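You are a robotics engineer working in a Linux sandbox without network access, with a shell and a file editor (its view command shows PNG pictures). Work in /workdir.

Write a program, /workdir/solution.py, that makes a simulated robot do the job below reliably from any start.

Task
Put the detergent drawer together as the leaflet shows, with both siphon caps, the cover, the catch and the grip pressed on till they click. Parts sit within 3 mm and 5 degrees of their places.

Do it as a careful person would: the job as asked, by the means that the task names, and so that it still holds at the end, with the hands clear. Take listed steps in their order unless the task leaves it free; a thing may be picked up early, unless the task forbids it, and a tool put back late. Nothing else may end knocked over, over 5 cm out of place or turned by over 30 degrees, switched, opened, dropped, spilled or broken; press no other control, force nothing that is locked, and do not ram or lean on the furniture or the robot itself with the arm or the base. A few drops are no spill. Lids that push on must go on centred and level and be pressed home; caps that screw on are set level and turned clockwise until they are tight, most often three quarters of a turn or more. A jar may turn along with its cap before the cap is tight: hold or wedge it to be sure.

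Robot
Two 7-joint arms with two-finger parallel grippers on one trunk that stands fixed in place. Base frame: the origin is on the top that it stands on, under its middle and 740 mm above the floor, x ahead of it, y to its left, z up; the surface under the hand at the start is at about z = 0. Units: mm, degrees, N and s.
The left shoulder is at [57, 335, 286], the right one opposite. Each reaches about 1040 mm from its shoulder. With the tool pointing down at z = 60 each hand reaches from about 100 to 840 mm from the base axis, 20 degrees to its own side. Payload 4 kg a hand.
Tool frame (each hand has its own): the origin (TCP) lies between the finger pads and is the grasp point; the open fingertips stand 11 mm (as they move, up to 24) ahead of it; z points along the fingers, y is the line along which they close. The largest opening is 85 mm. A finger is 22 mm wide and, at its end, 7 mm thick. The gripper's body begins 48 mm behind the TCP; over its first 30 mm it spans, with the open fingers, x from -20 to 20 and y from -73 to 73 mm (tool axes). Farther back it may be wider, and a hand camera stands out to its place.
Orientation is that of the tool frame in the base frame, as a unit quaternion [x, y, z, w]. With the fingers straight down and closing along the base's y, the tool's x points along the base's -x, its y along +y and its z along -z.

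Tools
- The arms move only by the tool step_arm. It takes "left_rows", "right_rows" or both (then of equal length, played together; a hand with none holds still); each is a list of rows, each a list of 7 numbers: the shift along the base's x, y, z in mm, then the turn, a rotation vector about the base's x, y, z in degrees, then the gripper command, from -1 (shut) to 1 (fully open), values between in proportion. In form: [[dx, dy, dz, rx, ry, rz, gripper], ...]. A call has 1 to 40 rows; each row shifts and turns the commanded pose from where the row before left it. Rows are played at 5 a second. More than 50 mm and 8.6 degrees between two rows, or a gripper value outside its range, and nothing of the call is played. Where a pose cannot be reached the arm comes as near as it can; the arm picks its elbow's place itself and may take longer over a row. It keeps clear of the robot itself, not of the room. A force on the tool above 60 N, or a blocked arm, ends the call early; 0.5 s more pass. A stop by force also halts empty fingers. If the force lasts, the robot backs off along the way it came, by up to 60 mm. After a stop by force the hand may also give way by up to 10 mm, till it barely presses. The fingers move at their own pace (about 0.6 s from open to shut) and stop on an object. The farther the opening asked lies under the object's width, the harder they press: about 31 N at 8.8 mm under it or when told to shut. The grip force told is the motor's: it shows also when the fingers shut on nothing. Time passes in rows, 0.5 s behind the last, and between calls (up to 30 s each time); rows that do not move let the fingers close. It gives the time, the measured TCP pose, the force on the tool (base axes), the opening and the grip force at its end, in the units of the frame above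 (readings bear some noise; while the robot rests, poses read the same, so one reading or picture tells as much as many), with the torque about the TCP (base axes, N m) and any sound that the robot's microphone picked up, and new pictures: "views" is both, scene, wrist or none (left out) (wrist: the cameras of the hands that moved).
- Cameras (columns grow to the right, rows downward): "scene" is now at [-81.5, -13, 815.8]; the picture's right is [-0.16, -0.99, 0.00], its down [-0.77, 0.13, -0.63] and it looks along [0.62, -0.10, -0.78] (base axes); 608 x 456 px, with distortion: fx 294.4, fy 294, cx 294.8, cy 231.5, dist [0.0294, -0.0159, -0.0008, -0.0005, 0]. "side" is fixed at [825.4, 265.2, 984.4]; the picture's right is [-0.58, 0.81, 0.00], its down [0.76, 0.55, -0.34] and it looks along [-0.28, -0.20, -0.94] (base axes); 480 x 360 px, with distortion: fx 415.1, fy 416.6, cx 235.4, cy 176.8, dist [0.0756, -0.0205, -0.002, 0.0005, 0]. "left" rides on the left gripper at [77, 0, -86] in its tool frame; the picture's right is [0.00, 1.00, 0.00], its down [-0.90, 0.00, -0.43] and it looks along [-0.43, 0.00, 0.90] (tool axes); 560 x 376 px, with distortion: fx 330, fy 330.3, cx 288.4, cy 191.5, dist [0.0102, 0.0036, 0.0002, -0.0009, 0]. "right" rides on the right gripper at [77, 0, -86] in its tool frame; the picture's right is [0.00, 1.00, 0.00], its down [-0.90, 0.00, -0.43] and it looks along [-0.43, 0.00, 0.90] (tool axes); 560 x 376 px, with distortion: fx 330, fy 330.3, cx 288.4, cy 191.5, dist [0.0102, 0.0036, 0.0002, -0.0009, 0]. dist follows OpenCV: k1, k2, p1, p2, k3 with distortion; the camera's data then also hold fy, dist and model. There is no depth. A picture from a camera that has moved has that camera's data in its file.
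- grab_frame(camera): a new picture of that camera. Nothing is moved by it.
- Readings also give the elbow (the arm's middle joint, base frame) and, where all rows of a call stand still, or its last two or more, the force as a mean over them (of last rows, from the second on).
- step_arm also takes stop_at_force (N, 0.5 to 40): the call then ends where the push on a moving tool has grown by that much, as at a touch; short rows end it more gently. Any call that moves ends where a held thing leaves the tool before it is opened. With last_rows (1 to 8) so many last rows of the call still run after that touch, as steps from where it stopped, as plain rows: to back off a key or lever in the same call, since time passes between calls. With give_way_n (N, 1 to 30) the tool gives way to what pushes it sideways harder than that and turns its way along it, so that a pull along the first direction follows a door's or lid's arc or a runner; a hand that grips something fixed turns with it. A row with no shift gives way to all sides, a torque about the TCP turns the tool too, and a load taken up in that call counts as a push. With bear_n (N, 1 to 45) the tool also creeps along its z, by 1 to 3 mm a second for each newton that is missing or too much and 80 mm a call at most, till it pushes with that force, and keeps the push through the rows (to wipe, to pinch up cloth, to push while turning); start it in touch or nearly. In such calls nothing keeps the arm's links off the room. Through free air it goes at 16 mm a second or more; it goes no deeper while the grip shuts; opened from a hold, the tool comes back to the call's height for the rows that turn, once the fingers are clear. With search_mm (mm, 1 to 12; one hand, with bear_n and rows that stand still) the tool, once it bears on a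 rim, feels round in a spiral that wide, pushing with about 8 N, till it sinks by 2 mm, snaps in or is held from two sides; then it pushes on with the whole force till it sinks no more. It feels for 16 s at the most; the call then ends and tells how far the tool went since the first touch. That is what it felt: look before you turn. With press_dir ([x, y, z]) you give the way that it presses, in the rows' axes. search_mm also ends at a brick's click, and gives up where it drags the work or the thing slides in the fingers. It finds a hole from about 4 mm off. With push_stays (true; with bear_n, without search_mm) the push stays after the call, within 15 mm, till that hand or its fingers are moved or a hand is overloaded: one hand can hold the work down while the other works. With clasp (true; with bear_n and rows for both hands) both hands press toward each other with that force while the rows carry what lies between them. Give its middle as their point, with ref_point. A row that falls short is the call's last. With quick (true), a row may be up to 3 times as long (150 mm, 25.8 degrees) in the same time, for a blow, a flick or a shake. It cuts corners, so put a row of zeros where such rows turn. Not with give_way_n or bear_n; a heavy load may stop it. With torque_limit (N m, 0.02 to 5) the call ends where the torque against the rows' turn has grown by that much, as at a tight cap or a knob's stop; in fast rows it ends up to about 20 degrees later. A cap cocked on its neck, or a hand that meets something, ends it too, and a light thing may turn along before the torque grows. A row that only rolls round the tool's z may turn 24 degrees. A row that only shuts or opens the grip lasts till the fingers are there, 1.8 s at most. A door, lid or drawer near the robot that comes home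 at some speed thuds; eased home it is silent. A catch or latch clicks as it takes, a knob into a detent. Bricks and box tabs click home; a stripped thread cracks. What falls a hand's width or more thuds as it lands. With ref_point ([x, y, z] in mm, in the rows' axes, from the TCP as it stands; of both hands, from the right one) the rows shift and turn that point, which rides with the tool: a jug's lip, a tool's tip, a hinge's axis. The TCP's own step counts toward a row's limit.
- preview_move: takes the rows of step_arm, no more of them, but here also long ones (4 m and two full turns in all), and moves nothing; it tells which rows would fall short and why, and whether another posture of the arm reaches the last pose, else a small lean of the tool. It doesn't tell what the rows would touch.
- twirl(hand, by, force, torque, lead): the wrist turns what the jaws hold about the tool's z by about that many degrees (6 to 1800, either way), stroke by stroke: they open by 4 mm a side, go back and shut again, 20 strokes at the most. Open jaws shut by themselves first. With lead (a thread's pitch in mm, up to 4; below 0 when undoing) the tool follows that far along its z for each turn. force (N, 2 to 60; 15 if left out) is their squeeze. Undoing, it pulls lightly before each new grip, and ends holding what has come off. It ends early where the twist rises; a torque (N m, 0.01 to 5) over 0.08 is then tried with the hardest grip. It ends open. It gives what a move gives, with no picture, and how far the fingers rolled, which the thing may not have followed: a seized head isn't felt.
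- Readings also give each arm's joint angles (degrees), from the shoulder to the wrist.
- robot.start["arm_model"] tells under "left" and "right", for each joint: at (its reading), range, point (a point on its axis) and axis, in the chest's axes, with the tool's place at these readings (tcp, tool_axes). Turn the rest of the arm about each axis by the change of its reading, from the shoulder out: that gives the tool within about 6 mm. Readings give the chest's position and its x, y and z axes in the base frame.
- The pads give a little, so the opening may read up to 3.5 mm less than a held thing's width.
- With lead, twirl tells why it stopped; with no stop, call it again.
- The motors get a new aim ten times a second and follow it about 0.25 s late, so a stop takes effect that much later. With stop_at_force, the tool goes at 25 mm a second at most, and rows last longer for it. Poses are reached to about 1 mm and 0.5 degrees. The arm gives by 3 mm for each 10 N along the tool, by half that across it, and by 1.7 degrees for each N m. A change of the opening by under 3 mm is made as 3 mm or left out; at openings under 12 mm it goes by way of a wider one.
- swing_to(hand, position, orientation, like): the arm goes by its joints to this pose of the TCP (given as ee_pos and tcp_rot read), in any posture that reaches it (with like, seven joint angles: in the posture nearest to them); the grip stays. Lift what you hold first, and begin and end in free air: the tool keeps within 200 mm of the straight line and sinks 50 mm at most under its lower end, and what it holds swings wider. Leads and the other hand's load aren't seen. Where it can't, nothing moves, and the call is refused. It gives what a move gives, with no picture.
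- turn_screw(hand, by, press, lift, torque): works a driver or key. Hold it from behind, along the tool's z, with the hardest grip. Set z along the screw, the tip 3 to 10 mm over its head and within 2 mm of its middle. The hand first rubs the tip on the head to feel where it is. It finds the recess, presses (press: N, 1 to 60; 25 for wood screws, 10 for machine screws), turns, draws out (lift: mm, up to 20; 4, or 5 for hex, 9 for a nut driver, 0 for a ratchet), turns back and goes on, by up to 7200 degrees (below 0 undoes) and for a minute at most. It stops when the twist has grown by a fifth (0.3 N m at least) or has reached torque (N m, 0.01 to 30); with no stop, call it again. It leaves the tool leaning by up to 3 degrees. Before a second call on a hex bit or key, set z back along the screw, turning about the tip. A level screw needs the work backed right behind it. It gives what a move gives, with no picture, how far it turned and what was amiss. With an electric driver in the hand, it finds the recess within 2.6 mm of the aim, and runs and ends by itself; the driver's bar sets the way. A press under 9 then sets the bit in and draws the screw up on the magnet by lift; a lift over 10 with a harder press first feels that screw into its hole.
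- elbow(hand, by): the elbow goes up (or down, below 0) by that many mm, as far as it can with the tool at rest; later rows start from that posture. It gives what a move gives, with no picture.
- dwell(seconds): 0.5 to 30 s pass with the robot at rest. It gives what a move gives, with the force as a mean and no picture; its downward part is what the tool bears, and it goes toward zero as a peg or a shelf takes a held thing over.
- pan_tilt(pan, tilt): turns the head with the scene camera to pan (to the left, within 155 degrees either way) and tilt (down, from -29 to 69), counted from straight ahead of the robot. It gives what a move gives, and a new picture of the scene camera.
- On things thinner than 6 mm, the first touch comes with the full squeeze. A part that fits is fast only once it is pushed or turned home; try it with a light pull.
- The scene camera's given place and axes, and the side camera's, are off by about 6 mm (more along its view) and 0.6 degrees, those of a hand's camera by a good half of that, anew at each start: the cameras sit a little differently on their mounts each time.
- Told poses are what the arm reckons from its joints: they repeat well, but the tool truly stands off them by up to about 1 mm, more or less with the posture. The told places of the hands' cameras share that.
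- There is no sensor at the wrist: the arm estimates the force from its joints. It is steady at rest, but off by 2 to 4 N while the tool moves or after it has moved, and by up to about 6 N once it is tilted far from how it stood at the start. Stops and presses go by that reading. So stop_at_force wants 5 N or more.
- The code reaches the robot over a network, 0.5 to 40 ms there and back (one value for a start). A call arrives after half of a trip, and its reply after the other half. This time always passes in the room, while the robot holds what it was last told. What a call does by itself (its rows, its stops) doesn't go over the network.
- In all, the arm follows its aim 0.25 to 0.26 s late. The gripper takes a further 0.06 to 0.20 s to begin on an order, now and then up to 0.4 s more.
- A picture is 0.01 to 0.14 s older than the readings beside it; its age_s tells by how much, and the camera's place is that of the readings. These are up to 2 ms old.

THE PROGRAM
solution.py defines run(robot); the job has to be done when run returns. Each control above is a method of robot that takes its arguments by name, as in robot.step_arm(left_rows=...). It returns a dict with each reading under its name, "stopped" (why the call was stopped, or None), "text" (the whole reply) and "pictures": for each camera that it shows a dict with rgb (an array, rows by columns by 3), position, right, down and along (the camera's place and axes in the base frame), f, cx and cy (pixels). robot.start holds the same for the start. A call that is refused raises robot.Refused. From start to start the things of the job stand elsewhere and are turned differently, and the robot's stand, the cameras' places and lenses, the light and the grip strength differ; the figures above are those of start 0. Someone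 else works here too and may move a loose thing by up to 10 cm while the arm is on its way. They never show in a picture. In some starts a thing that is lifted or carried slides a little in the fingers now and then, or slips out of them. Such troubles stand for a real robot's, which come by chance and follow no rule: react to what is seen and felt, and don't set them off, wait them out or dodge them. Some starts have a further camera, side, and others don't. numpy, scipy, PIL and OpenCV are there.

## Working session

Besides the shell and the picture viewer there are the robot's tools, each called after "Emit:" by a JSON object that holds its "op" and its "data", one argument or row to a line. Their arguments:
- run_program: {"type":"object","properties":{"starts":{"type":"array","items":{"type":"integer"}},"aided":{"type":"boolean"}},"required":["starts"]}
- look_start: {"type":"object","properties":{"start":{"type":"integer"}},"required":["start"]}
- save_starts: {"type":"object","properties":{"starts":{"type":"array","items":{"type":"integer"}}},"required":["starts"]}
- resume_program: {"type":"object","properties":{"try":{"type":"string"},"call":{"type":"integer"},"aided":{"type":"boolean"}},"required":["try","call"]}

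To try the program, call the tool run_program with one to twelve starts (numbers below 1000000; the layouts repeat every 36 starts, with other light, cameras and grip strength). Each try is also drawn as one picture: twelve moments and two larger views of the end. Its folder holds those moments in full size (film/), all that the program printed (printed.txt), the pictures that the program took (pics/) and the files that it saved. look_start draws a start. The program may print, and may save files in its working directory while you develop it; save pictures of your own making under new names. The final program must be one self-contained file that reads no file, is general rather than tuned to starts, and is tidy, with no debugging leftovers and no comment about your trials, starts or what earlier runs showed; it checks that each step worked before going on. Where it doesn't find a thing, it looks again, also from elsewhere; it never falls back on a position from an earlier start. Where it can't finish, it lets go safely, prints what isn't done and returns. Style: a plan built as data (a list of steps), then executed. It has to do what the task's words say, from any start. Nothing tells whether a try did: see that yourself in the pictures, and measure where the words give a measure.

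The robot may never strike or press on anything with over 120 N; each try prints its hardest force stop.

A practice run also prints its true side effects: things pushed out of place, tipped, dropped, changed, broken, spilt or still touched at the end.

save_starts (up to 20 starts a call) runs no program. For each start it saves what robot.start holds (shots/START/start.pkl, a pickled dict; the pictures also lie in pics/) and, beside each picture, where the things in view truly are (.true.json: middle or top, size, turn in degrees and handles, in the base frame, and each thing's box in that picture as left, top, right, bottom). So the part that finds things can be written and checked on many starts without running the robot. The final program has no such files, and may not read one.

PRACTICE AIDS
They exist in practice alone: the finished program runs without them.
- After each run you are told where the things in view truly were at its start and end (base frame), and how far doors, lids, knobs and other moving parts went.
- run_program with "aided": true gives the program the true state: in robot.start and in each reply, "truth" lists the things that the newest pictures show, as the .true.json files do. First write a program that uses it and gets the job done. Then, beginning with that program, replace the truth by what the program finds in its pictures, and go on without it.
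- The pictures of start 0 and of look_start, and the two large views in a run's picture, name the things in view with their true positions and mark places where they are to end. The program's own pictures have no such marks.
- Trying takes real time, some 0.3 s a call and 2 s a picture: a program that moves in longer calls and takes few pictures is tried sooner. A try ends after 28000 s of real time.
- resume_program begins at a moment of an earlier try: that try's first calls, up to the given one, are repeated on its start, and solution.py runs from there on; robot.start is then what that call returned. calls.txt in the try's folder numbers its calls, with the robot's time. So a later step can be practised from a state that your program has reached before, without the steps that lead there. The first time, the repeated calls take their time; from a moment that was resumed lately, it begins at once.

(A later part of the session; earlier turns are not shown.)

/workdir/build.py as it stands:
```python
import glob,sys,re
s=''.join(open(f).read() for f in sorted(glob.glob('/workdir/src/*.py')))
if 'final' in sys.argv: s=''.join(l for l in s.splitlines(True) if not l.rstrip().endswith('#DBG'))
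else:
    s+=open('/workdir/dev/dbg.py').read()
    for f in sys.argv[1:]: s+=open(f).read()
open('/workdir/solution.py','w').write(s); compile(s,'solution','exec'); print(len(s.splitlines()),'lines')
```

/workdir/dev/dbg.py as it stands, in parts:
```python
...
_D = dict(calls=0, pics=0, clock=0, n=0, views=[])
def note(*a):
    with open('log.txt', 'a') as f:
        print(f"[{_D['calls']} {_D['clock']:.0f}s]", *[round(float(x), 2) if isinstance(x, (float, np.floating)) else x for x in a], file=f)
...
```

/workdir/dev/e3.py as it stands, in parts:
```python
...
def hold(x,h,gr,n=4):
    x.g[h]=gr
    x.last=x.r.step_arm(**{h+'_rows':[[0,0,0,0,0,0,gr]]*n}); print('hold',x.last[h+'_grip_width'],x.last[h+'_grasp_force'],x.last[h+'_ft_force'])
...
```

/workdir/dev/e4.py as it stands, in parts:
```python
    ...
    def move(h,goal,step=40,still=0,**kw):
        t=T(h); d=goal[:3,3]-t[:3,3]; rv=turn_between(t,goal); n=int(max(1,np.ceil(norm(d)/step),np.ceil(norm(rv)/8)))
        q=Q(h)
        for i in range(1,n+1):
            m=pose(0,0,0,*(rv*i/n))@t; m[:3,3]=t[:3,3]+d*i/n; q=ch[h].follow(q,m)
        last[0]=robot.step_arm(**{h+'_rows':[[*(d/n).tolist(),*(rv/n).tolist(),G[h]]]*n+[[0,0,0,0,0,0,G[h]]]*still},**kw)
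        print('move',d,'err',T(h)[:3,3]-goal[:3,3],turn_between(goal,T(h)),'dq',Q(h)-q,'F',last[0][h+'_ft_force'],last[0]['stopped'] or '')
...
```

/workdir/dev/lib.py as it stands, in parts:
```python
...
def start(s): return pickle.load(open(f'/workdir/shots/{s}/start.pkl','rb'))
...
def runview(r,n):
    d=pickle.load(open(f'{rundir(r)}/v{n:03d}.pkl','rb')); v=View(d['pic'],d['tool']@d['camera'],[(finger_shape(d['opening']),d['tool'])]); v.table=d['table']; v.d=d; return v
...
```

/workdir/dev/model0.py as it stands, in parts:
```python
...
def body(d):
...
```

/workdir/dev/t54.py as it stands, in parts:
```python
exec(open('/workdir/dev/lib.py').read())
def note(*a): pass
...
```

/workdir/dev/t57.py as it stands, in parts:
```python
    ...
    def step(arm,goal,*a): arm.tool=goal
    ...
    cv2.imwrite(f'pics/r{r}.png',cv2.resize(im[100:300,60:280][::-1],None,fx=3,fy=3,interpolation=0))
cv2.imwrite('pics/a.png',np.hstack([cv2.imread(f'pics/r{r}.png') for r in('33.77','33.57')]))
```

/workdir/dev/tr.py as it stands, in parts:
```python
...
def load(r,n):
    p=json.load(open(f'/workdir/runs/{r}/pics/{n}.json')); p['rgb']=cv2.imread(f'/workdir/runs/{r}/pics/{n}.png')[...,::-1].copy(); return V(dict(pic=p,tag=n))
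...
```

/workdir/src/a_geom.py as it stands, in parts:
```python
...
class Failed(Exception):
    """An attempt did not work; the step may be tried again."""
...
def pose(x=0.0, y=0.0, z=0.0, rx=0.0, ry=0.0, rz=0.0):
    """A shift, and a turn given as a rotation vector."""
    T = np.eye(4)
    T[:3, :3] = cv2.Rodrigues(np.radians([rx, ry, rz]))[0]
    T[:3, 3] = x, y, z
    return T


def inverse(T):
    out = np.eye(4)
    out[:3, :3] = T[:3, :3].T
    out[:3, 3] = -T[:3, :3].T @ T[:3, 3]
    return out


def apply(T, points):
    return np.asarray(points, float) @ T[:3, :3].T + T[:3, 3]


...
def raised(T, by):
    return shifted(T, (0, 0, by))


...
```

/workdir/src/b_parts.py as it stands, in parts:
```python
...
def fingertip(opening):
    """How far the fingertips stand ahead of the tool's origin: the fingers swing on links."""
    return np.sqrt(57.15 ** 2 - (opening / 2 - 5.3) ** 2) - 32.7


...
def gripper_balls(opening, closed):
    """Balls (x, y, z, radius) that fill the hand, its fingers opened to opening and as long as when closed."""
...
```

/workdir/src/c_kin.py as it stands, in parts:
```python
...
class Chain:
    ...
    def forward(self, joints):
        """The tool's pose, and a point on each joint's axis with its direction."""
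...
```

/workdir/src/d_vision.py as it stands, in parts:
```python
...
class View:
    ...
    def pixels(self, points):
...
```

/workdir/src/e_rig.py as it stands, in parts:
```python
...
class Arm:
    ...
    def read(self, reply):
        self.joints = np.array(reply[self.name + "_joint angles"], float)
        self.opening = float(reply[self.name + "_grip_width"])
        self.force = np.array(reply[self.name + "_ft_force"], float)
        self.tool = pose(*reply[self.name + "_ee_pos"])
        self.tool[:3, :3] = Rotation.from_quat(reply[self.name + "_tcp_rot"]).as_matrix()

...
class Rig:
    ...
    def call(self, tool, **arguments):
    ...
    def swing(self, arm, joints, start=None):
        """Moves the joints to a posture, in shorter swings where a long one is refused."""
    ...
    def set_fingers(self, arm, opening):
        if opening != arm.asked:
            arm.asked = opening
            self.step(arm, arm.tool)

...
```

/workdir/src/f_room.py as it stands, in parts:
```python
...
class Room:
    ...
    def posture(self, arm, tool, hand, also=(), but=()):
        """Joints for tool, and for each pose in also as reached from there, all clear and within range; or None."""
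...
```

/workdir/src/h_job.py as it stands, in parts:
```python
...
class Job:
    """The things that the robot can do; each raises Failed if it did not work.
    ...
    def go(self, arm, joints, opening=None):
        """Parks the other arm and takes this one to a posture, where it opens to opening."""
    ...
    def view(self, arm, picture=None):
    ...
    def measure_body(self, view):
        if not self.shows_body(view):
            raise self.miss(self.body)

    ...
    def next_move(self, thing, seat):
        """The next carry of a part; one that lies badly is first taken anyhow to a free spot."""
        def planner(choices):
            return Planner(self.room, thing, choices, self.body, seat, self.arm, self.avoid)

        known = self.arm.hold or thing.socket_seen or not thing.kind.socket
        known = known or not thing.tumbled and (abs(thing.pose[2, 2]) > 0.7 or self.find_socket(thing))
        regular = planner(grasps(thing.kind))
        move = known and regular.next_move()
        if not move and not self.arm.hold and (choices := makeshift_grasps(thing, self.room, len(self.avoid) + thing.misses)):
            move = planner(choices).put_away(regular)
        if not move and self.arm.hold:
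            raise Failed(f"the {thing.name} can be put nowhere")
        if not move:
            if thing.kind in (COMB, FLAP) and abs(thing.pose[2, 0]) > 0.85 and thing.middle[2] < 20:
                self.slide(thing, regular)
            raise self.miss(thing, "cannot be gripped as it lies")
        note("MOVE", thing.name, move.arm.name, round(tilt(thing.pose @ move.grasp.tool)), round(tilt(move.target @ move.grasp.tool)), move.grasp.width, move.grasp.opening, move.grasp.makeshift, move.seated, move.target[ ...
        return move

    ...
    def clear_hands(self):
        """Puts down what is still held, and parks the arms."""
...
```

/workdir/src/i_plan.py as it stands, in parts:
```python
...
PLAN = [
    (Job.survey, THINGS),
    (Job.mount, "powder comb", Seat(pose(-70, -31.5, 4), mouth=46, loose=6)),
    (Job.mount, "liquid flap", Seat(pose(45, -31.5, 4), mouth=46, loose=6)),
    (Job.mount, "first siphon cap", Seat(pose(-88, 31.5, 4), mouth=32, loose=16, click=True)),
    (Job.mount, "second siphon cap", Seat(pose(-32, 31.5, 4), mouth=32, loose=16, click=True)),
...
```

```bash
cd /workdir && cat > dev/drop7.py <<'EOF'
_take = Job.take
def _slipping(self, thing, move):
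    _take(self, thing, move)
    if 'rng' not in _D:
        _D['rng'] = np.random.default_rng(int(abs(self.rig.robot.start['left_joint angles'][0]) * 10 + abs(self.body.pose[0, 3])))
        _D['drop'] = [s[1] for s in PLAN[1:-1]]
    rng, arm = _D['rng'], move.arm
    if thing.name not in _D['drop'] or not move.seated: return
    _D['drop'].remove(thing.name)
    way = self.way(arm, move.leave.up)
    if not way: return
    qs = np.vstack([np.linspace(a, b, 13)[1:] for a, b in zip([arm.joints] + way[:-1], way)])
    ps = np.array([apply(inverse(self.body.pose) @ arm.chain.forward(q)[0] @ arm.hold.seen, thing.kind.shape.middle) for q in qs])
    ks = np.nonzero((abs(ps[:, 0]) < 150) & (abs(ps[:, 1]) < 75))[0]
    k = rng.choice(ks)
    for q in way[:k // 12] + [qs[k]]: self.rig.swing(arm, q)
    note('DROP', thing.name, ps[k])
    arm.hold = None; thing.astray = True
    self.rig.set_fingers(arm, min(arm.opening + 8, 85))
    self.rig.call('dwell', seconds=1)
    raise Failed(f"the {thing.name} was dropped for a test")
Job.take = _slipping
_mount = Job.mount
def _going_on(self, name, seat):
    try:
        _mount(self, name, seat); note('RESULT ok', name)
    except Failed as f:
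        th = self.things[name]; L = inverse(self.body.pose) @ th.pose
        note('RESULT FAIL', name, f, apply(L, th.kind.shape.middle), L[:3, 2])
        self.clear_hands()
        for t in self.things.values(): t.astray = False
        if name == 'front panel': raise
ATTEMPTS = 6
PLAN[:] = [PLAN[0]] + [(_going_on, *s[1:]) for s in PLAN[3:-1]] + [PLAN[-1]]
EOF
python build.py dev/drop7.py; tail -30 dev/dbg.py
```

```text
2123 lines
    if arm.hold and _D.get('truth'):
        th = arm.hold.thing; c = apply(arm.tool @ arm.hold.taken, th.kind.shape.middle)
        t = min(_D['truth'], key=lambda t: norm(np.subtract(t.get('centre', (9e3, 0, 0)), c)))
        note('   TRUE', view.number, t['name'], 'tool', (np.array(t['centre']) - c) @ arm.tool[:3, :3], 'world', np.array(t['centre']) - c, 'tilt', t['tilt'], round(angle((arm.tool @ arm.hold.taken)[:3, 2], (0, 0, 1))), 'down', -arm.tool[2, :3])
def tell(thing, target, room):
    pickle.dump(dict(name=thing.name, pose=thing.pose, target=target, things=[(t.name, t.pose) for t in room.things], last=_D['pics']), open(f"tumbled{_D['pics']:03d}.pkl", 'wb'))
    for t in _D.get('truth') or []:
        if thing.name.split()[-1] in t['name'] and 'centre' in t: note('   TRUE', t['name'], t['centre'], t['tilt'], t['yaw'])
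class Spy:
    def __init__(self, robot): self._r = robot
    def __getattr__(self, n): return getattr(self._r, n)
    def grab_frame(self, **k):
        r = self._r.grab_frame(**k); t = r.get('truth'); _D['truth'] = t['things'] if isinstance(t, dict) else t; return r
def overlay(views, items, room=None):
    for view in views:
        f = 2; im = cv2.resize(np.asarray(view.lens['rgb'])[..., ::-1], None, fx=f, fy=f, interpolation=cv2.INTER_CUBIC)
        for sh, T in items:
            idx = sh.seen_from(apply(inverse(T), view.eye))
            if len(idx):
                for u, v in ((view.pixels(apply(T, sh.points[idx])) + .5) * f - .5).clip(-100, 5000): cv2.circle(im, (int(u * 16), int(v * 16)), 14, (0, 255, 255), -1, cv2.LINE_AA, 4)
        cv2.putText(im, str(view.number), (10, 40), 0, 1.3, (0, 0, 255), 3)
        cv2.imwrite(f'o{view.number:03d}.jpg', im, [1, 88])
    note('  (view', *[v.number for v in views], ')')
    if room is not None: pickle.dump((room.from_clutter.astype('f2'), [(t.name, t.pose) for t in room.things], room.walls), open('room.pkl', 'wb'))
_run = run
def run(robot):
    t = time.process_time()
    try: _run(Spy(robot))
    except Exception: note(traceback.format_exc()); raise
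    finally: note('END cpu', time.process_time() - t, 'pics', _D['pics'])
```

Emit:
{"op": "run_program", "data": {
  "starts": [0,1,2,3,4,5,6,7],
  "aided": true
}}

```text
start 0: the program ran to its end; ended at 1243 s after 646 calls; force stops 0; side effects: none; picture: runs/036_start0/film.png
truly, at the start (base frame, mm): detergent drawer body middle [510.0, 105.0, 26.0], turned -97.0 degrees; liquid flap middle [700.0, -2.0, 38.0], turned -168.0 degrees; powder comb middle [749.0, 8.0, 38.0], turned -168.0 degrees; drawer front panel middle [274.0, 81.0, 40.0], turned 164.0 degrees; siphon cap middle [657.0, 189.0, 9.0], turned -102.0 degrees; siphon cap middle [857.0, -26.0, 9.0], turned 92.0 degrees; softener cover middle [624.0, -134.0, 13.0], turned 126.0 degrees; release catch middle [346.0, -134.0, 10.0], turned -19.0 degrees; drawer grip middle [371.0, 73.0, 8.0], turned -24.0 degrees; detergent drawer leaflet middle [455.0, -337.0, 133.0], turned 173.0 degrees; slotted drying stand middle [725.0, 3.0, 9.0], turned -168.0 degrees
truly, at the end (base frame, mm): detergent drawer body middle [512.0, 104.0, 26.0], turned -98.0 degrees; liquid flap middle [700.0, -2.0, 38.0], turned -168.0 degrees; powder comb middle [749.0, 8.0, 38.0], turned -168.0 degrees; drawer front panel middle [495.0, -22.0, 41.0], turned -98.0 degrees; siphon cap middle [548.0, 136.0, 24.0], turned -172.0 degrees; siphon cap middle [556.0, 192.0, 24.0], turned 60.0 degrees; softener cover middle [552.0, 164.0, 58.0], turned 82.0 degrees; release catch middle [536.0, 45.0, 50.0], turned 68.0 degrees; drawer grip middle [495.0, -27.0, 79.0], turned -98.0 degrees

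start 1: the program ran to its end; ended at 1977 s after 864 calls; force stops 0; side effects: none; picture: runs/036_start1/film.png
truly, at the start (base frame, mm): detergent drawer body middle [272.0, 536.0, 26.0], turned 35.0 degrees; liquid flap middle [433.0, 485.0, 38.0], turned -148.0 degrees; powder comb middle [475.0, 512.0, 38.0], turned -148.0 degrees; drawer front panel middle [161.0, 182.0, 40.0], turned -61.0 degrees; siphon cap middle [545.0, 431.0, 9.0], turned -56.0 degrees; siphon cap middle [430.0, 321.0, 9.0], turned -21.0 degrees; softener cover middle [269.0, 331.0, 13.0], turned -126.0 degrees; release catch middle [611.0, 461.0, 10.0], turned 150.0 degrees; drawer grip middle [265.0, 155.0, 8.0], turned 138.0 degrees; slotted drying stand middle [454.0, 498.0, 9.0], turned -148.0 degrees; detergent drawer leaflet middle [538.0, 147.0, 133.0], turned -145.0 degrees; medium bamboo cane middle [576.0, 647.0, 17.0], turned -135.0 degrees; thick bamboo cane middle [607.0, 678.0, 19.0], turned -135.0 degrees; thin bamboo cane middle [638.0, 709.0, 16.0], turned -135.0 degrees; cane rest middle [654.0, 725.0, 7.0], turned -135.0 degrees; thin bamboo cane middle [669.0, 741.0, 16.0], turned -135.0 degrees
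truly, at the end (base frame, mm): detergent drawer body middle [297.0, 518.0, 26.0], turned 55.0 degrees; liquid flap middle [433.0, 485.0, 38.0], turned -148.0 degrees; powder comb middle [475.0, 512.0, 38.0], turned -148.0 degrees; drawer front panel middle [370.0, 623.0, 41.0], turned 55.0 degrees; siphon cap middle [218.0, 461.0, 24.0], turned -89.0 degrees; siphon cap middle [250.0, 507.0, 24.0], turned -130.0 degrees; softener cover middle [234.0, 484.0, 58.0], turned -125.0 degrees; release catch middle [374.0, 581.0, 14.0], turned -164.0 degrees; drawer grip middle [324.0, 472.0, 14.0], turned 48.0 degrees

start 2: the program ran to its end; ended at 1389 s after 638 calls; force stops 0; side effects: none; picture: runs/036_start2/film.png
truly, at the start (base frame, mm): detergent drawer body middle [393.0, 114.0, 26.0], turned 0.0 degrees; liquid flap middle [699.0, 53.0, 38.0], turned -166.0 degrees; powder comb middle [748.0, 65.0, 38.0], turned -166.0 degrees; drawer front panel middle [143.0, -51.0, 40.0], turned 7.0 degrees; siphon cap middle [648.0, -106.0, 9.0], turned -25.0 degrees; siphon cap middle [357.0, -156.0, 9.0], turned 104.0 degrees; softener cover middle [504.0, -119.0, 13.0], turned 124.0 degrees; release catch middle [166.0, 87.0, 10.0], turned 70.0 degrees; drawer grip middle [260.0, -38.0, 8.0], turned 137.0 degrees; detergent drawer leaflet middle [429.0, -341.0, 133.0], turned 171.0 degrees
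truly, at the end (base frame, mm): detergent drawer body middle [394.0, 115.0, 26.0], turned 0.0 degrees; liquid flap middle [699.0, 53.0, 38.0], turned -166.0 degrees; powder comb middle [748.0, 65.0, 38.0], turned -166.0 degrees; drawer front panel middle [522.0, 115.0, 41.0], turned 0.0 degrees; siphon cap middle [199.0, 151.0, 20.0], turned -179.0 degrees; siphon cap middle [358.0, 147.0, 24.0], turned -149.0 degrees; softener cover middle [330.0, 147.0, 58.0], turned 0.0 degrees; release catch middle [426.0, 143.0, 14.0], turned 60.0 degrees; drawer grip middle [527.0, 115.0, 79.0], turned 180.0 degrees

start 3: the program ran to its end; ended at 1559 s after 703 calls; force stops 0; side effects: none; picture: runs/036_start3/film.png
truly, at the start (base frame, mm): detergent drawer body middle [392.0, 358.0, 26.0], turned -134.0 degrees; liquid flap middle [574.0, 427.0, 38.0], turned -127.0 degrees; powder comb middle [604.0, 466.0, 38.0], turned -127.0 degrees; drawer front panel middle [176.0, 412.0, 40.0], turned 69.0 degrees; siphon cap middle [599.0, 286.0, 9.0], turned -151.0 degrees; siphon cap middle [679.0, 500.0, 9.0], turned -169.0 degrees; softener cover middle [489.0, 240.0, 13.0], turned -163.0 degrees; release catch middle [273.0, 165.0, 10.0], turned 17.0 degrees; drawer grip middle [379.0, 122.0, 8.0], turned -134.0 degrees; detergent drawer leaflet middle [685.0, 141.0, 133.0], turned -124.0 degrees; slotted drying stand middle [589.0, 447.0, 9.0], turned -127.0 degrees; medium bamboo cane middle [682.0, 612.0, 17.0], turned -135.0 degrees; thick bamboo cane middle [713.0, 643.0, 19.0], turned -135.0 degrees
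truly, at the end (base frame, mm): detergent drawer body middle [393.0, 359.0, 26.0], turned -134.0 degrees; liquid flap middle [574.0, 427.0, 38.0], turned -127.0 degrees; powder comb middle [604.0, 466.0, 38.0], turned -127.0 degrees; drawer front panel middle [303.0, 268.0, 41.0], turned -134.0 degrees; siphon cap middle [480.0, 403.0, 24.0], turned -66.0 degrees; siphon cap middle [472.0, 378.0, 13.0], turned 119.0 degrees; softener cover middle [460.0, 383.0, 58.0], turned -134.0 degrees; release catch middle [354.0, 300.0, 14.0], turned -97.0 degrees; drawer grip middle [300.0, 264.0, 79.0], turned -134.0 degrees

start 4: the program ran to its end; ended at 1430 s after 600 calls; force stops 0; side effects: none; picture: runs/036_start4/film.png
truly, at the start (base frame, mm): detergent drawer body middle [515.0, 134.0, 26.0], turned -98.0 degrees; liquid flap middle [656.0, 73.0, 38.0], turned -164.0 degrees; powder comb middle [704.0, 87.0, 38.0], turned -164.0 degrees; drawer front panel middle [329.0, 110.0, 40.0], turned -13.0 degrees; siphon cap middle [682.0, -92.0, 9.0], turned 161.0 degrees; siphon cap middle [385.0, -70.0, 9.0], turned 94.0 degrees; softener cover middle [553.0, -93.0, 13.0], turned 144.0 degrees; release catch middle [233.0, -69.0, 10.0], turned 118.0 degrees; drawer grip middle [199.0, -167.0, 8.0], turned -124.0 degrees; slotted drying stand middle [680.0, 80.0, 9.0], turned -164.0 degrees; detergent drawer leaflet middle [556.0, -326.0, 133.0], turned -170.0 degrees
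truly, at the end (base frame, mm): detergent drawer body middle [516.0, 131.0, 26.0], turned -98.0 degrees; liquid flap middle [656.0, 73.0, 38.0], turned -164.0 degrees; powder comb middle [704.0, 87.0, 38.0], turned -164.0 degrees; drawer front panel middle [499.0, 5.0, 41.0], turned -98.0 degrees; siphon cap middle [559.0, 149.0, 24.0], turned 3.0 degrees; siphon cap middle [559.0, 218.0, 24.0], turned -114.0 degrees; softener cover middle [556.0, 190.0, 58.0], turned -98.0 degrees; release catch middle [552.0, 44.0, 16.0], turned 76.0 degrees; drawer grip middle [498.0, 0.0, 79.0], turned -98.0 degrees

start 5: the program ran to its end; ended at 1275 s after 591 calls; force stops 0; side effects: none; picture: runs/036_start5/film.png
truly, at the start (base frame, mm): detergent drawer body middle [612.0, 157.0, 26.0], turned 84.0 degrees; liquid flap middle [781.0, -44.0, 38.0], turned 178.0 degrees; powder comb middle [831.0, -46.0, 38.0], turned 178.0 degrees; drawer front panel middle [319.0, 25.0, 40.0], turned -90.0 degrees; siphon cap middle [611.0, -144.0, 9.0], turned 56.0 degrees; siphon cap middle [715.0, -145.0, 9.0], turned 102.0 degrees; softener cover middle [619.0, -67.0, 13.0], turned 175.0 degrees; release catch middle [365.0, -132.0, 10.0], turned -169.0 degrees; drawer grip middle [370.0, -55.0, 8.0], turned -153.0 degrees; detergent drawer leaflet middle [533.0, -307.0, 133.0], turned 180.0 degrees
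truly, at the end (base frame, mm): detergent drawer body middle [614.0, 158.0, 26.0], turned 84.0 degrees; liquid flap middle [781.0, -44.0, 38.0], turned 178.0 degrees; powder comb middle [831.0, -46.0, 38.0], turned 178.0 degrees; drawer front panel middle [628.0, 285.0, 41.0], turned 84.0 degrees; siphon cap middle [572.0, 70.0, 24.0], turned -78.0 degrees; siphon cap middle [579.0, 126.0, 24.0], turned -107.0 degrees; softener cover middle [576.0, 98.0, 58.0], turned -96.0 degrees; release catch middle [603.0, 189.0, 16.0], turned -113.0 degrees; drawer grip middle [629.0, 289.0, 79.0], turned 83.0 degrees

start 6: the program ran to its end; ended at 1559 s after 643 calls; force stops 0; side effects: none; picture: runs/036_start6/film.png
truly, at the start (base frame, mm): detergent drawer body middle [501.0, 164.0, 26.0], turned 46.0 degrees; liquid flap middle [720.0, 25.0, 38.0], turned 175.0 degrees; powder comb middle [770.0, 20.0, 38.0], turned 175.0 degrees; drawer front panel middle [232.0, 159.0, 40.0], turned 88.0 degrees; siphon cap middle [748.0, -157.0, 9.0], turned -95.0 degrees; siphon cap middle [664.0, -93.0, 9.0], turned -73.0 degrees; softener cover middle [530.0, -57.0, 13.0], turned -155.0 degrees; release catch middle [278.0, -5.0, 10.0], turned -27.0 degrees; drawer grip middle [312.0, 61.0, 8.0], turned 86.0 degrees; detergent drawer leaflet middle [417.0, -275.0, 133.0], turned 167.0 degrees; slotted drying stand middle [745.0, 23.0, 9.0], turned 175.0 degrees
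truly, at the end (base frame, mm): detergent drawer body middle [504.0, 167.0, 26.0], turned 46.0 degrees; liquid flap middle [720.0, 25.0, 38.0], turned 175.0 degrees; powder comb middle [770.0, 20.0, 38.0], turned 175.0 degrees; drawer front panel middle [592.0, 259.0, 41.0], turned 46.0 degrees; siphon cap middle [450.0, 129.0, 13.0], turned -35.0 degrees; siphon cap middle [417.0, 122.0, 24.0], turned -176.0 degrees; softener cover middle [437.0, 142.0, 58.0], turned -134.0 degrees; release catch middle [488.0, 203.0, 14.0], turned -86.0 degrees; drawer grip middle [595.0, 262.0, 79.0], turned -134.0 degrees

start 7: the program ran to its end; ended at 1198 s after 552 calls; force stops 0; side effects: none; picture: runs/036_start7/film.png
truly, at the start (base frame, mm): detergent drawer body middle [578.0, 123.0, 26.0], turned 95.0 degrees; liquid flap middle [715.0, 37.0, 38.0], turned -170.0 degrees; powder comb middle [764.0, 45.0, 38.0], turned -170.0 degrees; drawer front panel middle [276.0, 56.0, 40.0], turned 10.0 degrees; siphon cap middle [530.0, -59.0, 9.0], turned 111.0 degrees; siphon cap middle [821.0, -70.0, 9.0], turned 22.0 degrees; softener cover middle [629.0, -85.0, 13.0], turned 177.0 degrees; release catch middle [731.0, -128.0, 10.0], turned -32.0 degrees; drawer grip middle [406.0, -43.0, 8.0], turned 128.0 degrees; detergent drawer leaflet middle [523.0, -334.0, 133.0], turned 172.0 degrees; slotted drying stand middle [739.0, 41.0, 9.0], turned -170.0 degrees
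truly, at the end (base frame, mm): detergent drawer body middle [582.0, 127.0, 26.0], turned 96.0 degrees; liquid flap middle [715.0, 37.0, 38.0], turned -170.0 degrees; powder comb middle [764.0, 45.0, 38.0], turned -170.0 degrees; drawer front panel middle [570.0, 254.0, 41.0], turned 96.0 degrees; siphon cap middle [559.0, 32.0, 24.0], turned -67.0 degrees; siphon cap middle [554.0, 87.0, 24.0], turned 169.0 degrees; softener cover middle [557.0, 60.0, 58.0], turned -84.0 degrees; release catch middle [563.0, 144.0, 14.0], turned -175.0 degrees; drawer grip middle [569.0, 258.0, 79.0], turned -84.0 degrees
```

```bash
cd /workdir; for s in 0 1 2 3 4 5 6 7; do echo == $s; grep "DROP\|RESULT\|TROUBLE" runs/036_start$s/log.txt | grep -v "for a test" | sed 's/^\[[^]]*\] //; s/TROUBLE the /T:/; s/siphon //g; s/release //g; s/softener //g; s/cannot be gripped as it lies/CBG/' | uniq -c | sed 's/^ *//; s/^1 //; s/  */ /g' | tr '\n' '|' | sed 's/|DROP/\nDROP/g' | cut -c1-330; echo; done
```

```text
== 0
T:first cap is not where it was
DROP first cap [-69.56 63.69 91.38]|RESULT ok first cap
DROP second cap [-67.62 74.77 104.79]|RESULT ok second cap
DROP cover [ 22.07 62.51 102.49]|RESULT ok cover
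DROP catch [127.94 -22.57 95.76]|RESULT ok catch
DROP front panel [127.58 -13.06 119.82]|RESULT ok front panel
DROP grip [ 99.29 -62.48 105.73]|RESULT ok grip|

== 1
DROP first cap [-76.68 13.03 103.99]|T:first cap lies otherwise than planned|RESULT ok first cap
DROP second cap [-30.44 26.05 89.22]|RESULT ok second cap
DROP cover [-76.81 -34.43 102.29]|RESULT ok cover
DROP catch [ 99.82 -28.29 121.15]|5 T:catch CBG|RESULT FAIL catch the catch CBG [102.11 -29.06 13.8 ] [ 0.24 -0.16 -0.96]
DROP front panel [ 86.3 -24.68 119.55]|2 T:front panel is not where it was|T:front panel is nowhere to be seen|RESULT ok front panel
DROP grip [ 76.51 -56.96 122.96]|3 T:grip CBG|T:grip has left the fingers|T:grip CBG|RESULT FAIL grip the grip CBG [-17.53 -49.17 14.3 ] [ 0.11 -0.99 0.13]|

== 2
T:first cap was not gripped
DROP first cap [ -4.78 -19.12 107.7 ]|4 T:right arm finds no clear way|RESULT FAIL first cap the right arm finds no clear way [-187.59 38.46 20.18] [-0. 0. 1.]
DROP second cap [-32.75 -12.04 106.85]|RESULT ok second cap
DROP cover [-28.49 -7.25 106.37]|RESULT ok cover
DROP catch [ 36.2 27.85 111.86]|5 T:catch CBG|RESULT FAIL catch the catch CBG [35.62 27.91 14.34] [ 0. -0.02 1. ]
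DROP front panel [121.83 -3.86 120. ]|RESULT ok front panel
DROP grip [ 29.1 -59.23 111.74]|RESULT ok grip|

== 3
DROP first cap [-87.37 65.9 113.71]|RESULT ok first cap
DROP second cap [-40.45 36.48 94.61]|5 T:second cap CBG|RESULT FAIL second cap the second cap CBG [-65.05 44.55 12.89] [-0.96 0.28 0.03]
DROP cover [-44.5 63.06 104.33]|T:cover has left the fingers|RESULT ok cover|T:catch is not where it was
DROP catch [117.86 19.46 95.54]|T:catch was not gripped|3 T:catch CBG|RESULT FAIL catch the catch CBG [73.13 13.99 17.16] [ 0. -0.08 1. ]
DROP front panel [135.73 -0.95 119.47]|RESULT ok front panel
DROP grip [138.02 9.21 129.17]|T:grip lies otherwise than planned|RESULT ok grip|

== 4
DROP first cap [ 47.15 -18.14 86.62]|RESULT ok first cap
DROP second cap [-24.28 38.29 91.93]|5 T:second cap CBG|RESULT FAIL second cap the second cap CBG [-19.1 40.35 23.95] [-0. -0.02 1. ]
DROP cover [-41.09 34.35 106.76]|RESULT ok cover
DROP catch [ 66.33 23.23 102.5 ]|5 T:catch CBG|RESULT FAIL catch the catch CBG [85.75 47.21 16.4 ] [0.11 0.99 0.01]
DROP front panel [130.14 -3.17 119.63]|RESULT ok front panel
DROP grip [135.76 0.57 131.66]|RESULT ok grip|

== 5
T:first cap has left the fingers|RESULT ok first cap
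DROP second cap [-39.5 33.88 89.64]|RESULT ok second cap
DROP cover [-68.08 27.87 107.86]|RESULT ok cover
DROP catch [ 14.66 52.95 100.34]|5 T:catch CBG|RESULT FAIL catch the catch CBG [33.39 14.73 15.29] [0.27 0.96 0.04]
DROP front panel [ 94.89 35.17 119.24]|T:front panel has left the fingers|T:front panel lies otherwise than planned|RESULT ok front panel
DROP grip [ 20.72 64.57 116.87]|RESULT ok grip|

== 6
DROP first cap [-72.78 -0.08 90.51]|RESULT ok first cap
DROP second cap [-29.4 16.88 88.84]|5 T:second cap CBG|RESULT FAIL second cap the second cap CBG [-60.54 13.55 12.55] [-0.99 -0.14 0.07]
DROP cover [-72.95 -2.83 105.47]|RESULT ok cover
DROP catch [ 20.71 34.01 116.41]|5 T:catch CBG|RESULT FAIL catch the catch CBG [17.83 35.35 13.08] [-0.28 -0.11 -0.95]
DROP front panel [ 55.76 43.21 119.41]|T:front panel was not gripped|RESULT ok front panel
DROP grip [-26.86 24.61 139.31]|RESULT ok grip|

== 7
DROP first cap [-131.56 73.08 106.37]|RESULT ok first cap
DROP second cap [-101.82 73.37 105.61]|RESULT ok second cap
DROP cover [-121.03 1.79 99.74]|RESULT ok cover
DROP catch [ 24.32 9.75 100.35]|5 T:catch CBG|RESULT FAIL catch the catch CBG [23.78 15.93 15.03] [ 0.01 -0.01 -1. ]
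DROP front panel [131.51 0.33 120.12]|RESULT ok front panel
DROP grip [123.23 6.63 129.58]|RESULT ok grip|
```

```bash
cd /workdir && cat > dev/t58.py <<'EOF'
exec(open('/workdir/dev/lib.py').read())
ims=[]
def prof(v,op):
    T=v.d['tool']; tip=fingertip(op)+1; out=[]
    for x in (7,):
        ys=np.arange(-55,55,0.2); zs=np.arange(-8,62,0.2)
        P=np.stack(np.broadcast_arrays(x,ys,(tip-zs)[:,None]),-1).astype(float)
        uv=v.pixels(apply(T,P.reshape(-1,3))).reshape(*P.shape[:2],2).astype('f4')
        im=cv2.remap(np.asarray(v.lens['rgb'])[...,::-1],uv[...,0],uv[...,1],cv2.INTER_CUBIC); im=(255*(im/255.)**0.55).astype('u1')
        im=cv2.resize(im,None,fx=1.6,fy=1.6)
        for z in range(0,61,10): cv2.line(im,(0,int((z+8)*8)),(60,int((z+8)*8)),(0,255,255),1); cv2.putText(im,str(z),(62,int((z+8)*8)),0,.5,(0,255,255))
        for k in (6.6,10,15,20,30):
            u=int((55+op/2+k)*8); cv2.line(im,(u,0),(u,im.shape[0]),(0,0,255),1)
        out.append(im)
    return np.vstack(out)
got={}
for f in sorted(glob.glob('runs/036_start0/v*.pkl')):
    d=pickle.load(open(f,'rb')); n=int(f[-7:-4]); op=d['opening']
    k='c' if op<1 else 'm' if 30<op<39 else None
    if k and k not in got: got[k]=prof(runview('36.0',n),op); print(n,op)
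cv2.imwrite('pics/a.png',np.hstack(list(got.values())))
EOF
python dev/t58.py
```

```text
14 32.4
31 0.0
```

View /workdir/pics/a.png

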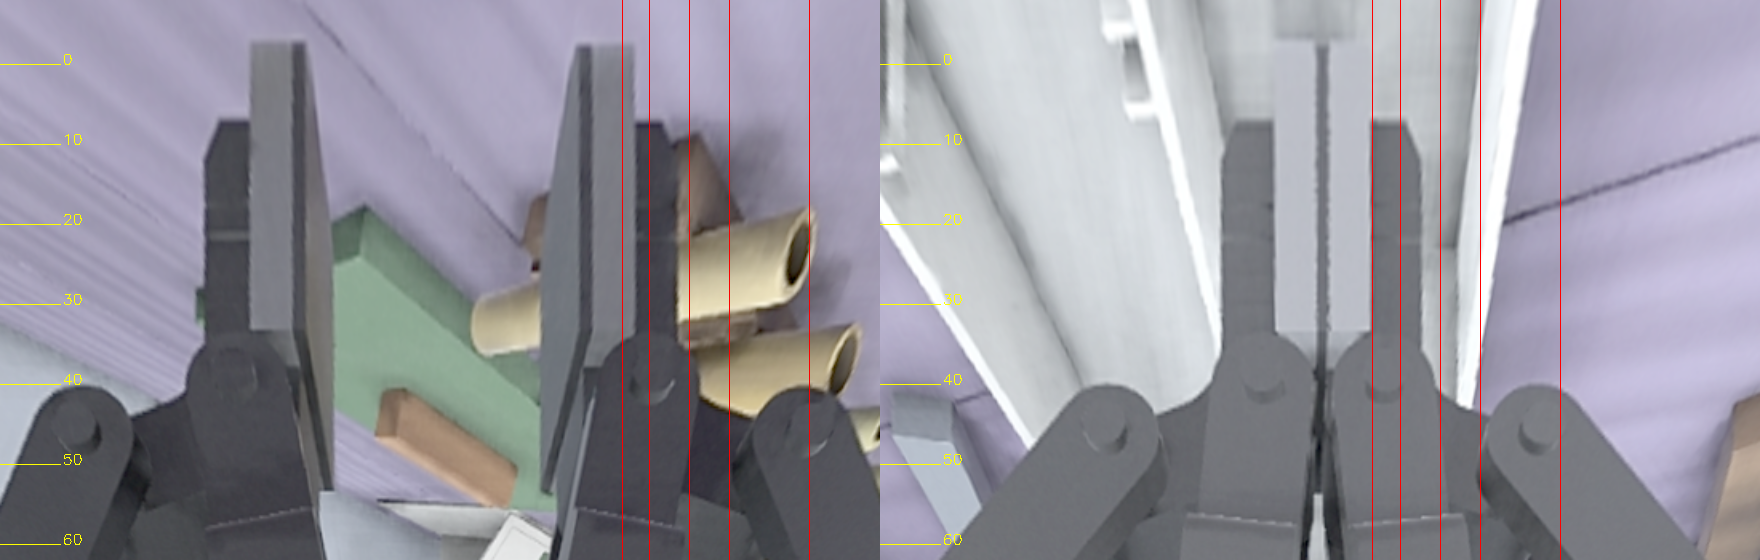

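```bash
cd /workdir && cat > dev/probe.py <<'EOF'
def _probe(self):
    B = self.body.pose
    for yaw0, at, ops in ((0, (25, 31.5), (14, 24, 31, 34)), (90, (-10, -31.5), (0,))):
      for op in ops:
        for arm, flip in itertools.product(self.rig.arms, (0, 180)):
            tool = self.body.pose @ pose(*at, 55) @ pose(rz=yaw0 + flip) @ pose(ry=180) @ pose(z=-fingertip(op))
            ps = self.room.posture(arm, raised(tool, 30), gripper_balls(op, op))
            if ps: break
        self.go(arm, ps[0], op)
        B0 = self.body.pose; self.measure_body(self.view(arm)); tool = self.body.pose @ inverse(B0) @ tool
        self.rig.step(arm, tool)
        st = self.rig.step(arm, raised(tool, -55), 1.5, 6)
        note('PROBE', op, arm.opening, st, (inverse(self.body.pose) @ arm.tool @ pose(z=fingertip(op)))[:3, 3], arm.force)
        self.view(arm); self.rig.step(arm, raised(tool, 30), 5)
PLAN[:] = [PLAN[0], (_probe,), PLAN[-1]]
EOF
python build.py dev/probe.py
```

```text
2104 lines
```

Emit:
{"op": "run_program", "data": {
  "starts": [2],
  "aided": true
}}

```text
start 2: the program ran to its end; ended at 100 s after 41 calls; force stops 0; side effects: none; picture: runs/037_start2/film.png
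truly, at the start (base frame, mm): detergent drawer body middle [393.0, 114.0, 26.0], turned 0.0 degrees; liquid flap middle [699.0, 53.0, 38.0], turned -166.0 degrees; powder comb middle [748.0, 65.0, 38.0], turned -166.0 degrees; drawer front panel middle [143.0, -51.0, 40.0], turned 7.0 degrees; siphon cap middle [648.0, -106.0, 9.0], turned -25.0 degrees; siphon cap middle [357.0, -156.0, 9.0], turned 104.0 degrees; softener cover middle [504.0, -119.0, 13.0], turned 124.0 degrees; release catch middle [166.0, 87.0, 10.0], turned 70.0 degrees; drawer grip middle [260.0, -38.0, 8.0], turned 137.0 degrees; detergent drawer leaflet middle [429.0, -341.0, 133.0], turned 171.0 degrees
truly, at the end (base frame, mm): detergent drawer body middle [449.0, 157.0, 26.0], turned 0.0 degrees; liquid flap middle [699.0, 53.0, 38.0], turned -166.0 degrees; powder comb middle [748.0, 65.0, 38.0], turned -166.0 degrees; drawer front panel middle [143.0, -51.0, 40.0], turned 7.0 degrees; siphon cap middle [648.0, -106.0, 9.0], turned -25.0 degrees; siphon cap middle [357.0, -156.0, 9.0], turned 104.0 degrees; softener cover middle [504.0, -119.0, 13.0], turned 124.0 degrees; release catch middle [166.0, 87.0, 10.0], turned 70.0 degrees; drawer grip middle [260.0, -38.0, 8.0], turned 137.0 degrees
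Stopped, as the body is not where it was.  Not fitted: nothing.
```

```bash
cd /workdir && grep "PROBE\|measure\|Error" runs/037_start2/log.txt | cut -c1-150; grep -n "right arm finds\|no way\|MOVE first\|TRUE siph" runs/036_start2/log.txt | head -12 | cut -c1-220
```

```text
[29 79s] measure 0.95 0.9 2502 [ 0.42  0.96 -0.3 ] [ 0.06  0.3  -0.05] -0.52
[31 83s] PROBE 14 13.9 True [25.41 31.56 50.5 ] [-1.2  1.1  0.7]
[38 88s] measure 0.3 0.27 2569 [ 0.44 -4.88 -3.12] [ 0.05 -0.08 -0.37] -3.65
19:[29 79s] MOVE first siphon cap left 15 15 17.8 31.8 False False [565.33 -33.24   8.87]
27:[50 120s] MOVE first siphon cap right 52 37 17.8 31.8 False True [299.59 144.78   3.63]
37:[72 168s] MOVE first siphon cap right 53 37 17.8 31.8 False True [299.59 144.78   3.63]
59:[113 236s]    TRUE siphon cap [349.0, 89.0, 13.0] 90 83.0
60:[113 236s]    TRUE siphon cap [357.0, -156.0, 9.0] 90 104.0
62:[113 236s] MOVE first siphon cap right 7 8 39.22 53.22 True False [219.35 150.     8.87]
76:[144 316s] MOVE first siphon cap right 60 30 17.8 31.8 False True [299.58 143.56   2.89]
77:[145 323s] no way [ 64.2  58.   -1.   65.1 -13.8  78.5 -83.3] [  89.58   71.73  -42.74   89.7    82.22  103.52 -164.81]
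78:[145 323s] TROUBLE the right arm finds no clear way
79:[146 327s] MOVE first siphon cap right 37 52 17.8 31.8 False False [200. 150.   0.]
87:[171 373s] MOVE first siphon cap right 0 0 17.8 31.8 False True [299.58 143.56   2.89]
88:[171 373s] no way [ 87.6  67.6 -38.1  74.2  68.7 100.9  23.9] [73.57 38.23 -0.03 92.04  0.03 49.73 76.39]
```

```bash
cd /workdir && sed -n 76,112p runs/036_start2/log.txt | grep -v "(view\|TRUE [0-9]" | cut -c1-200
```

```text
[144 316s] MOVE first siphon cap right 60 30 17.8 31.8 False True [299.58 143.56   2.89]
[145 323s] no way [ 64.2  58.   -1.   65.1 -13.8  78.5 -83.3] [  89.58   71.73  -42.74   89.7    82.22  103.52 -164.81]
[145 323s] TROUBLE the right arm finds no clear way
[146 327s] MOVE first siphon cap right 37 52 17.8 31.8 False False [200. 150.   0.]
[152 342s] sight first siphon cap 0.88 227 [-0.6   1.6   0.12] [-0.    0.05  0.46]
[156 347s] gripped 17.1 17.8 [0.74 0.22 0.24] [-2.8  0.1 -0.2]
[166 363s] in hand 0.88 150 17.1 [0.1  0.02 0.69] [-0.02 -0.02  0.02]
[169 370s] set down [-0.71  0.78 -0.13] [-2.7 -1.   1.3]
[171 373s] MOVE first siphon cap right 0 0 17.8 31.8 False True [299.58 143.56   2.89]
[171 373s] no way [ 87.6  67.6 -38.1  74.2  68.7 100.9  23.9] [73.57 38.23 -0.03 92.04  0.03 49.73 76.39]
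[171 373s] TROUBLE the right arm finds no clear way
[171 373s] MOVE first siphon cap right 0 0 17.8 31.8 False True [299.58 143.56   2.89]
[171 373s] no way [ 87.6  67.6 -38.1  74.2  68.7 100.9  23.9] [  73.56   38.21   -0.03   92.07    0.03   49.72 -103.6 ]
[171 373s] TROUBLE the right arm finds no clear way
[171 373s] MOVE first siphon cap right 0 0 17.8 31.8 False True [299.58 143.56   2.89]
[171 373s] no way [ 87.6  67.6 -38.1  74.2  68.7 100.9  23.9] [73.57 38.23 -0.03 92.03  0.03 49.73 46.4 ]
[171 373s] TROUBLE the right arm finds no clear way
[171 373s] RESULT FAIL first siphon cap the right arm finds no clear way [-187.59   38.46   20.18] [-0.  0.  1.]
[171 373s] no way [ 87.6  67.6 -38.1  74.2  68.7 100.9  23.9] [  0.   0.  -0.  52.  -0. 102. -90.]
[171 373s] no way [ 87.6  67.6 -38.1  74.2  68.7 100.9  23.9] [  0.   0.  -0.  52.  -0. 102. -90.]
[171 373s] no way [ 87.6  67.6 -38.1  74.2  68.7 100.9  23.9] [  0.   0.  -0.  52.  -0. 102. -90.]
[171 373s] no way [ 87.6  67.6 -38.1  74.2  68.7 100.9  23.9] [  0.   0.  -0.  52.  -0. 102. -90.]
[171 373s] no way [ 87.6  67.6 -38.1  74.2  68.7 100.9  23.9] [  0.   0.  -0.  52.  -0. 102. -90.]
[171 373s] no way [ 87.6  67.6 -38.1  74.2  68.7 100.9  23.9] [  0.   0.  -0.  52.  -0. 102. -90.]
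[177 391s] sight second siphon cap 0.98 286 [ 0.85 -0.97  0.32] [-0.32 -0.09 -0.21]
[177 391s] hole 0.04
[177 391s] MOVE second siphon cap right 53 38 17.8 31.8 False True [355.58 143.85   2.73]
[184 414s] sight second siphon cap 0.87 225 [ 0.63 -0.26  0.18] [-0.12 -0.03 -0.23]
[188 418s] gripped 18.0 17.8 [ 0.48  0.62 -0.55] [-1.8  0.3  2.8]
[196 430s] DROP second siphon cap [-32.75 -12.04 106.85]
[198 432s] TROUBLE the second siphon cap was dropped for a test
```

Emit:
{"op": "run_program", "data": {
  "starts": [5],
  "aided": true
}}

```text
start 5: the program ran to its end; ended at 164 s after 72 calls; force stops 0; side effects: none; picture: runs/038_start5/film.png
truly, at the start (base frame, mm): detergent drawer body middle [612.0, 157.0, 26.0], turned 84.0 degrees; liquid flap middle [781.0, -44.0, 38.0], turned 178.0 degrees; powder comb middle [831.0, -46.0, 38.0], turned 178.0 degrees; drawer front panel middle [319.0, 25.0, 40.0], turned -90.0 degrees; siphon cap middle [611.0, -144.0, 9.0], turned 56.0 degrees; siphon cap middle [715.0, -145.0, 9.0], turned 102.0 degrees; softener cover middle [619.0, -67.0, 13.0], turned 175.0 degrees; release catch middle [365.0, -132.0, 10.0], turned -169.0 degrees; drawer grip middle [370.0, -55.0, 8.0], turned -153.0 degrees; detergent drawer leaflet middle [533.0, -307.0, 133.0], turned 180.0 degrees
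truly, at the end (base frame, mm): detergent drawer body middle [612.0, 158.0, 26.0], turned 84.0 degrees; liquid flap middle [781.0, -44.0, 38.0], turned 178.0 degrees; powder comb middle [831.0, -46.0, 38.0], turned 178.0 degrees; drawer front panel middle [319.0, 25.0, 40.0], turned -90.0 degrees; siphon cap middle [611.0, -144.0, 9.0], turned 56.0 degrees; siphon cap middle [715.0, -145.0, 9.0], turned 102.0 degrees; softener cover middle [619.0, -67.0, 13.0], turned 175.0 degrees; release catch middle [365.0, -132.0, 10.0], turned -169.0 degrees; drawer grip middle [370.0, -55.0, 8.0], turned -153.0 degrees
```

```bash
cd /workdir && grep "PROBE\|measure\|Error" runs/038_start5/log.txt | cut -c1-150
```

```text
[29 75s] measure 0.97 0.95 2422 [-0.25  0.59  0.01] [-0.22  0.11 -0.08] -0.71
[31 85s] PROBE 14 14.0 True [24.57 31.1   8.13] [0.4 2.3 1.5]
[38 92s] measure 0.95 0.93 2529 [ 0.35 -0.6  -0.13] [0.04 0.05 0.06] -0.84
[40 102s] PROBE 24 23.9 True [25.   30.82 10.89] [-0.8  2.2  3. ]
[47 109s] measure 0.95 0.91 2531 [0.15 0.47 0.22] [0.06 0.06 0.  ] -0.62
[49 118s] PROBE 31 30.8 True [25.62 31.41 13.64] [-1.5 -0.7  3. ]
[56 126s] measure 0.96 0.95 2570 [0.31 0.07 0.17] [-0.05 -0.09 -0.07] -0.45
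[58 131s] PROBE 34 34.0 True [25.27 31.99 40.82] [-2.  -1.5  1.6]
[65 141s] measure 0.95 0.93 4200 [-0.31  0.4  -0.57] [ 0.13 -0.19  0.16] -1.02
[67 152s] PROBE 0 0.0 True [-10.27 -31.96   4.47] [ 0.2 -0.9  3. ]
```

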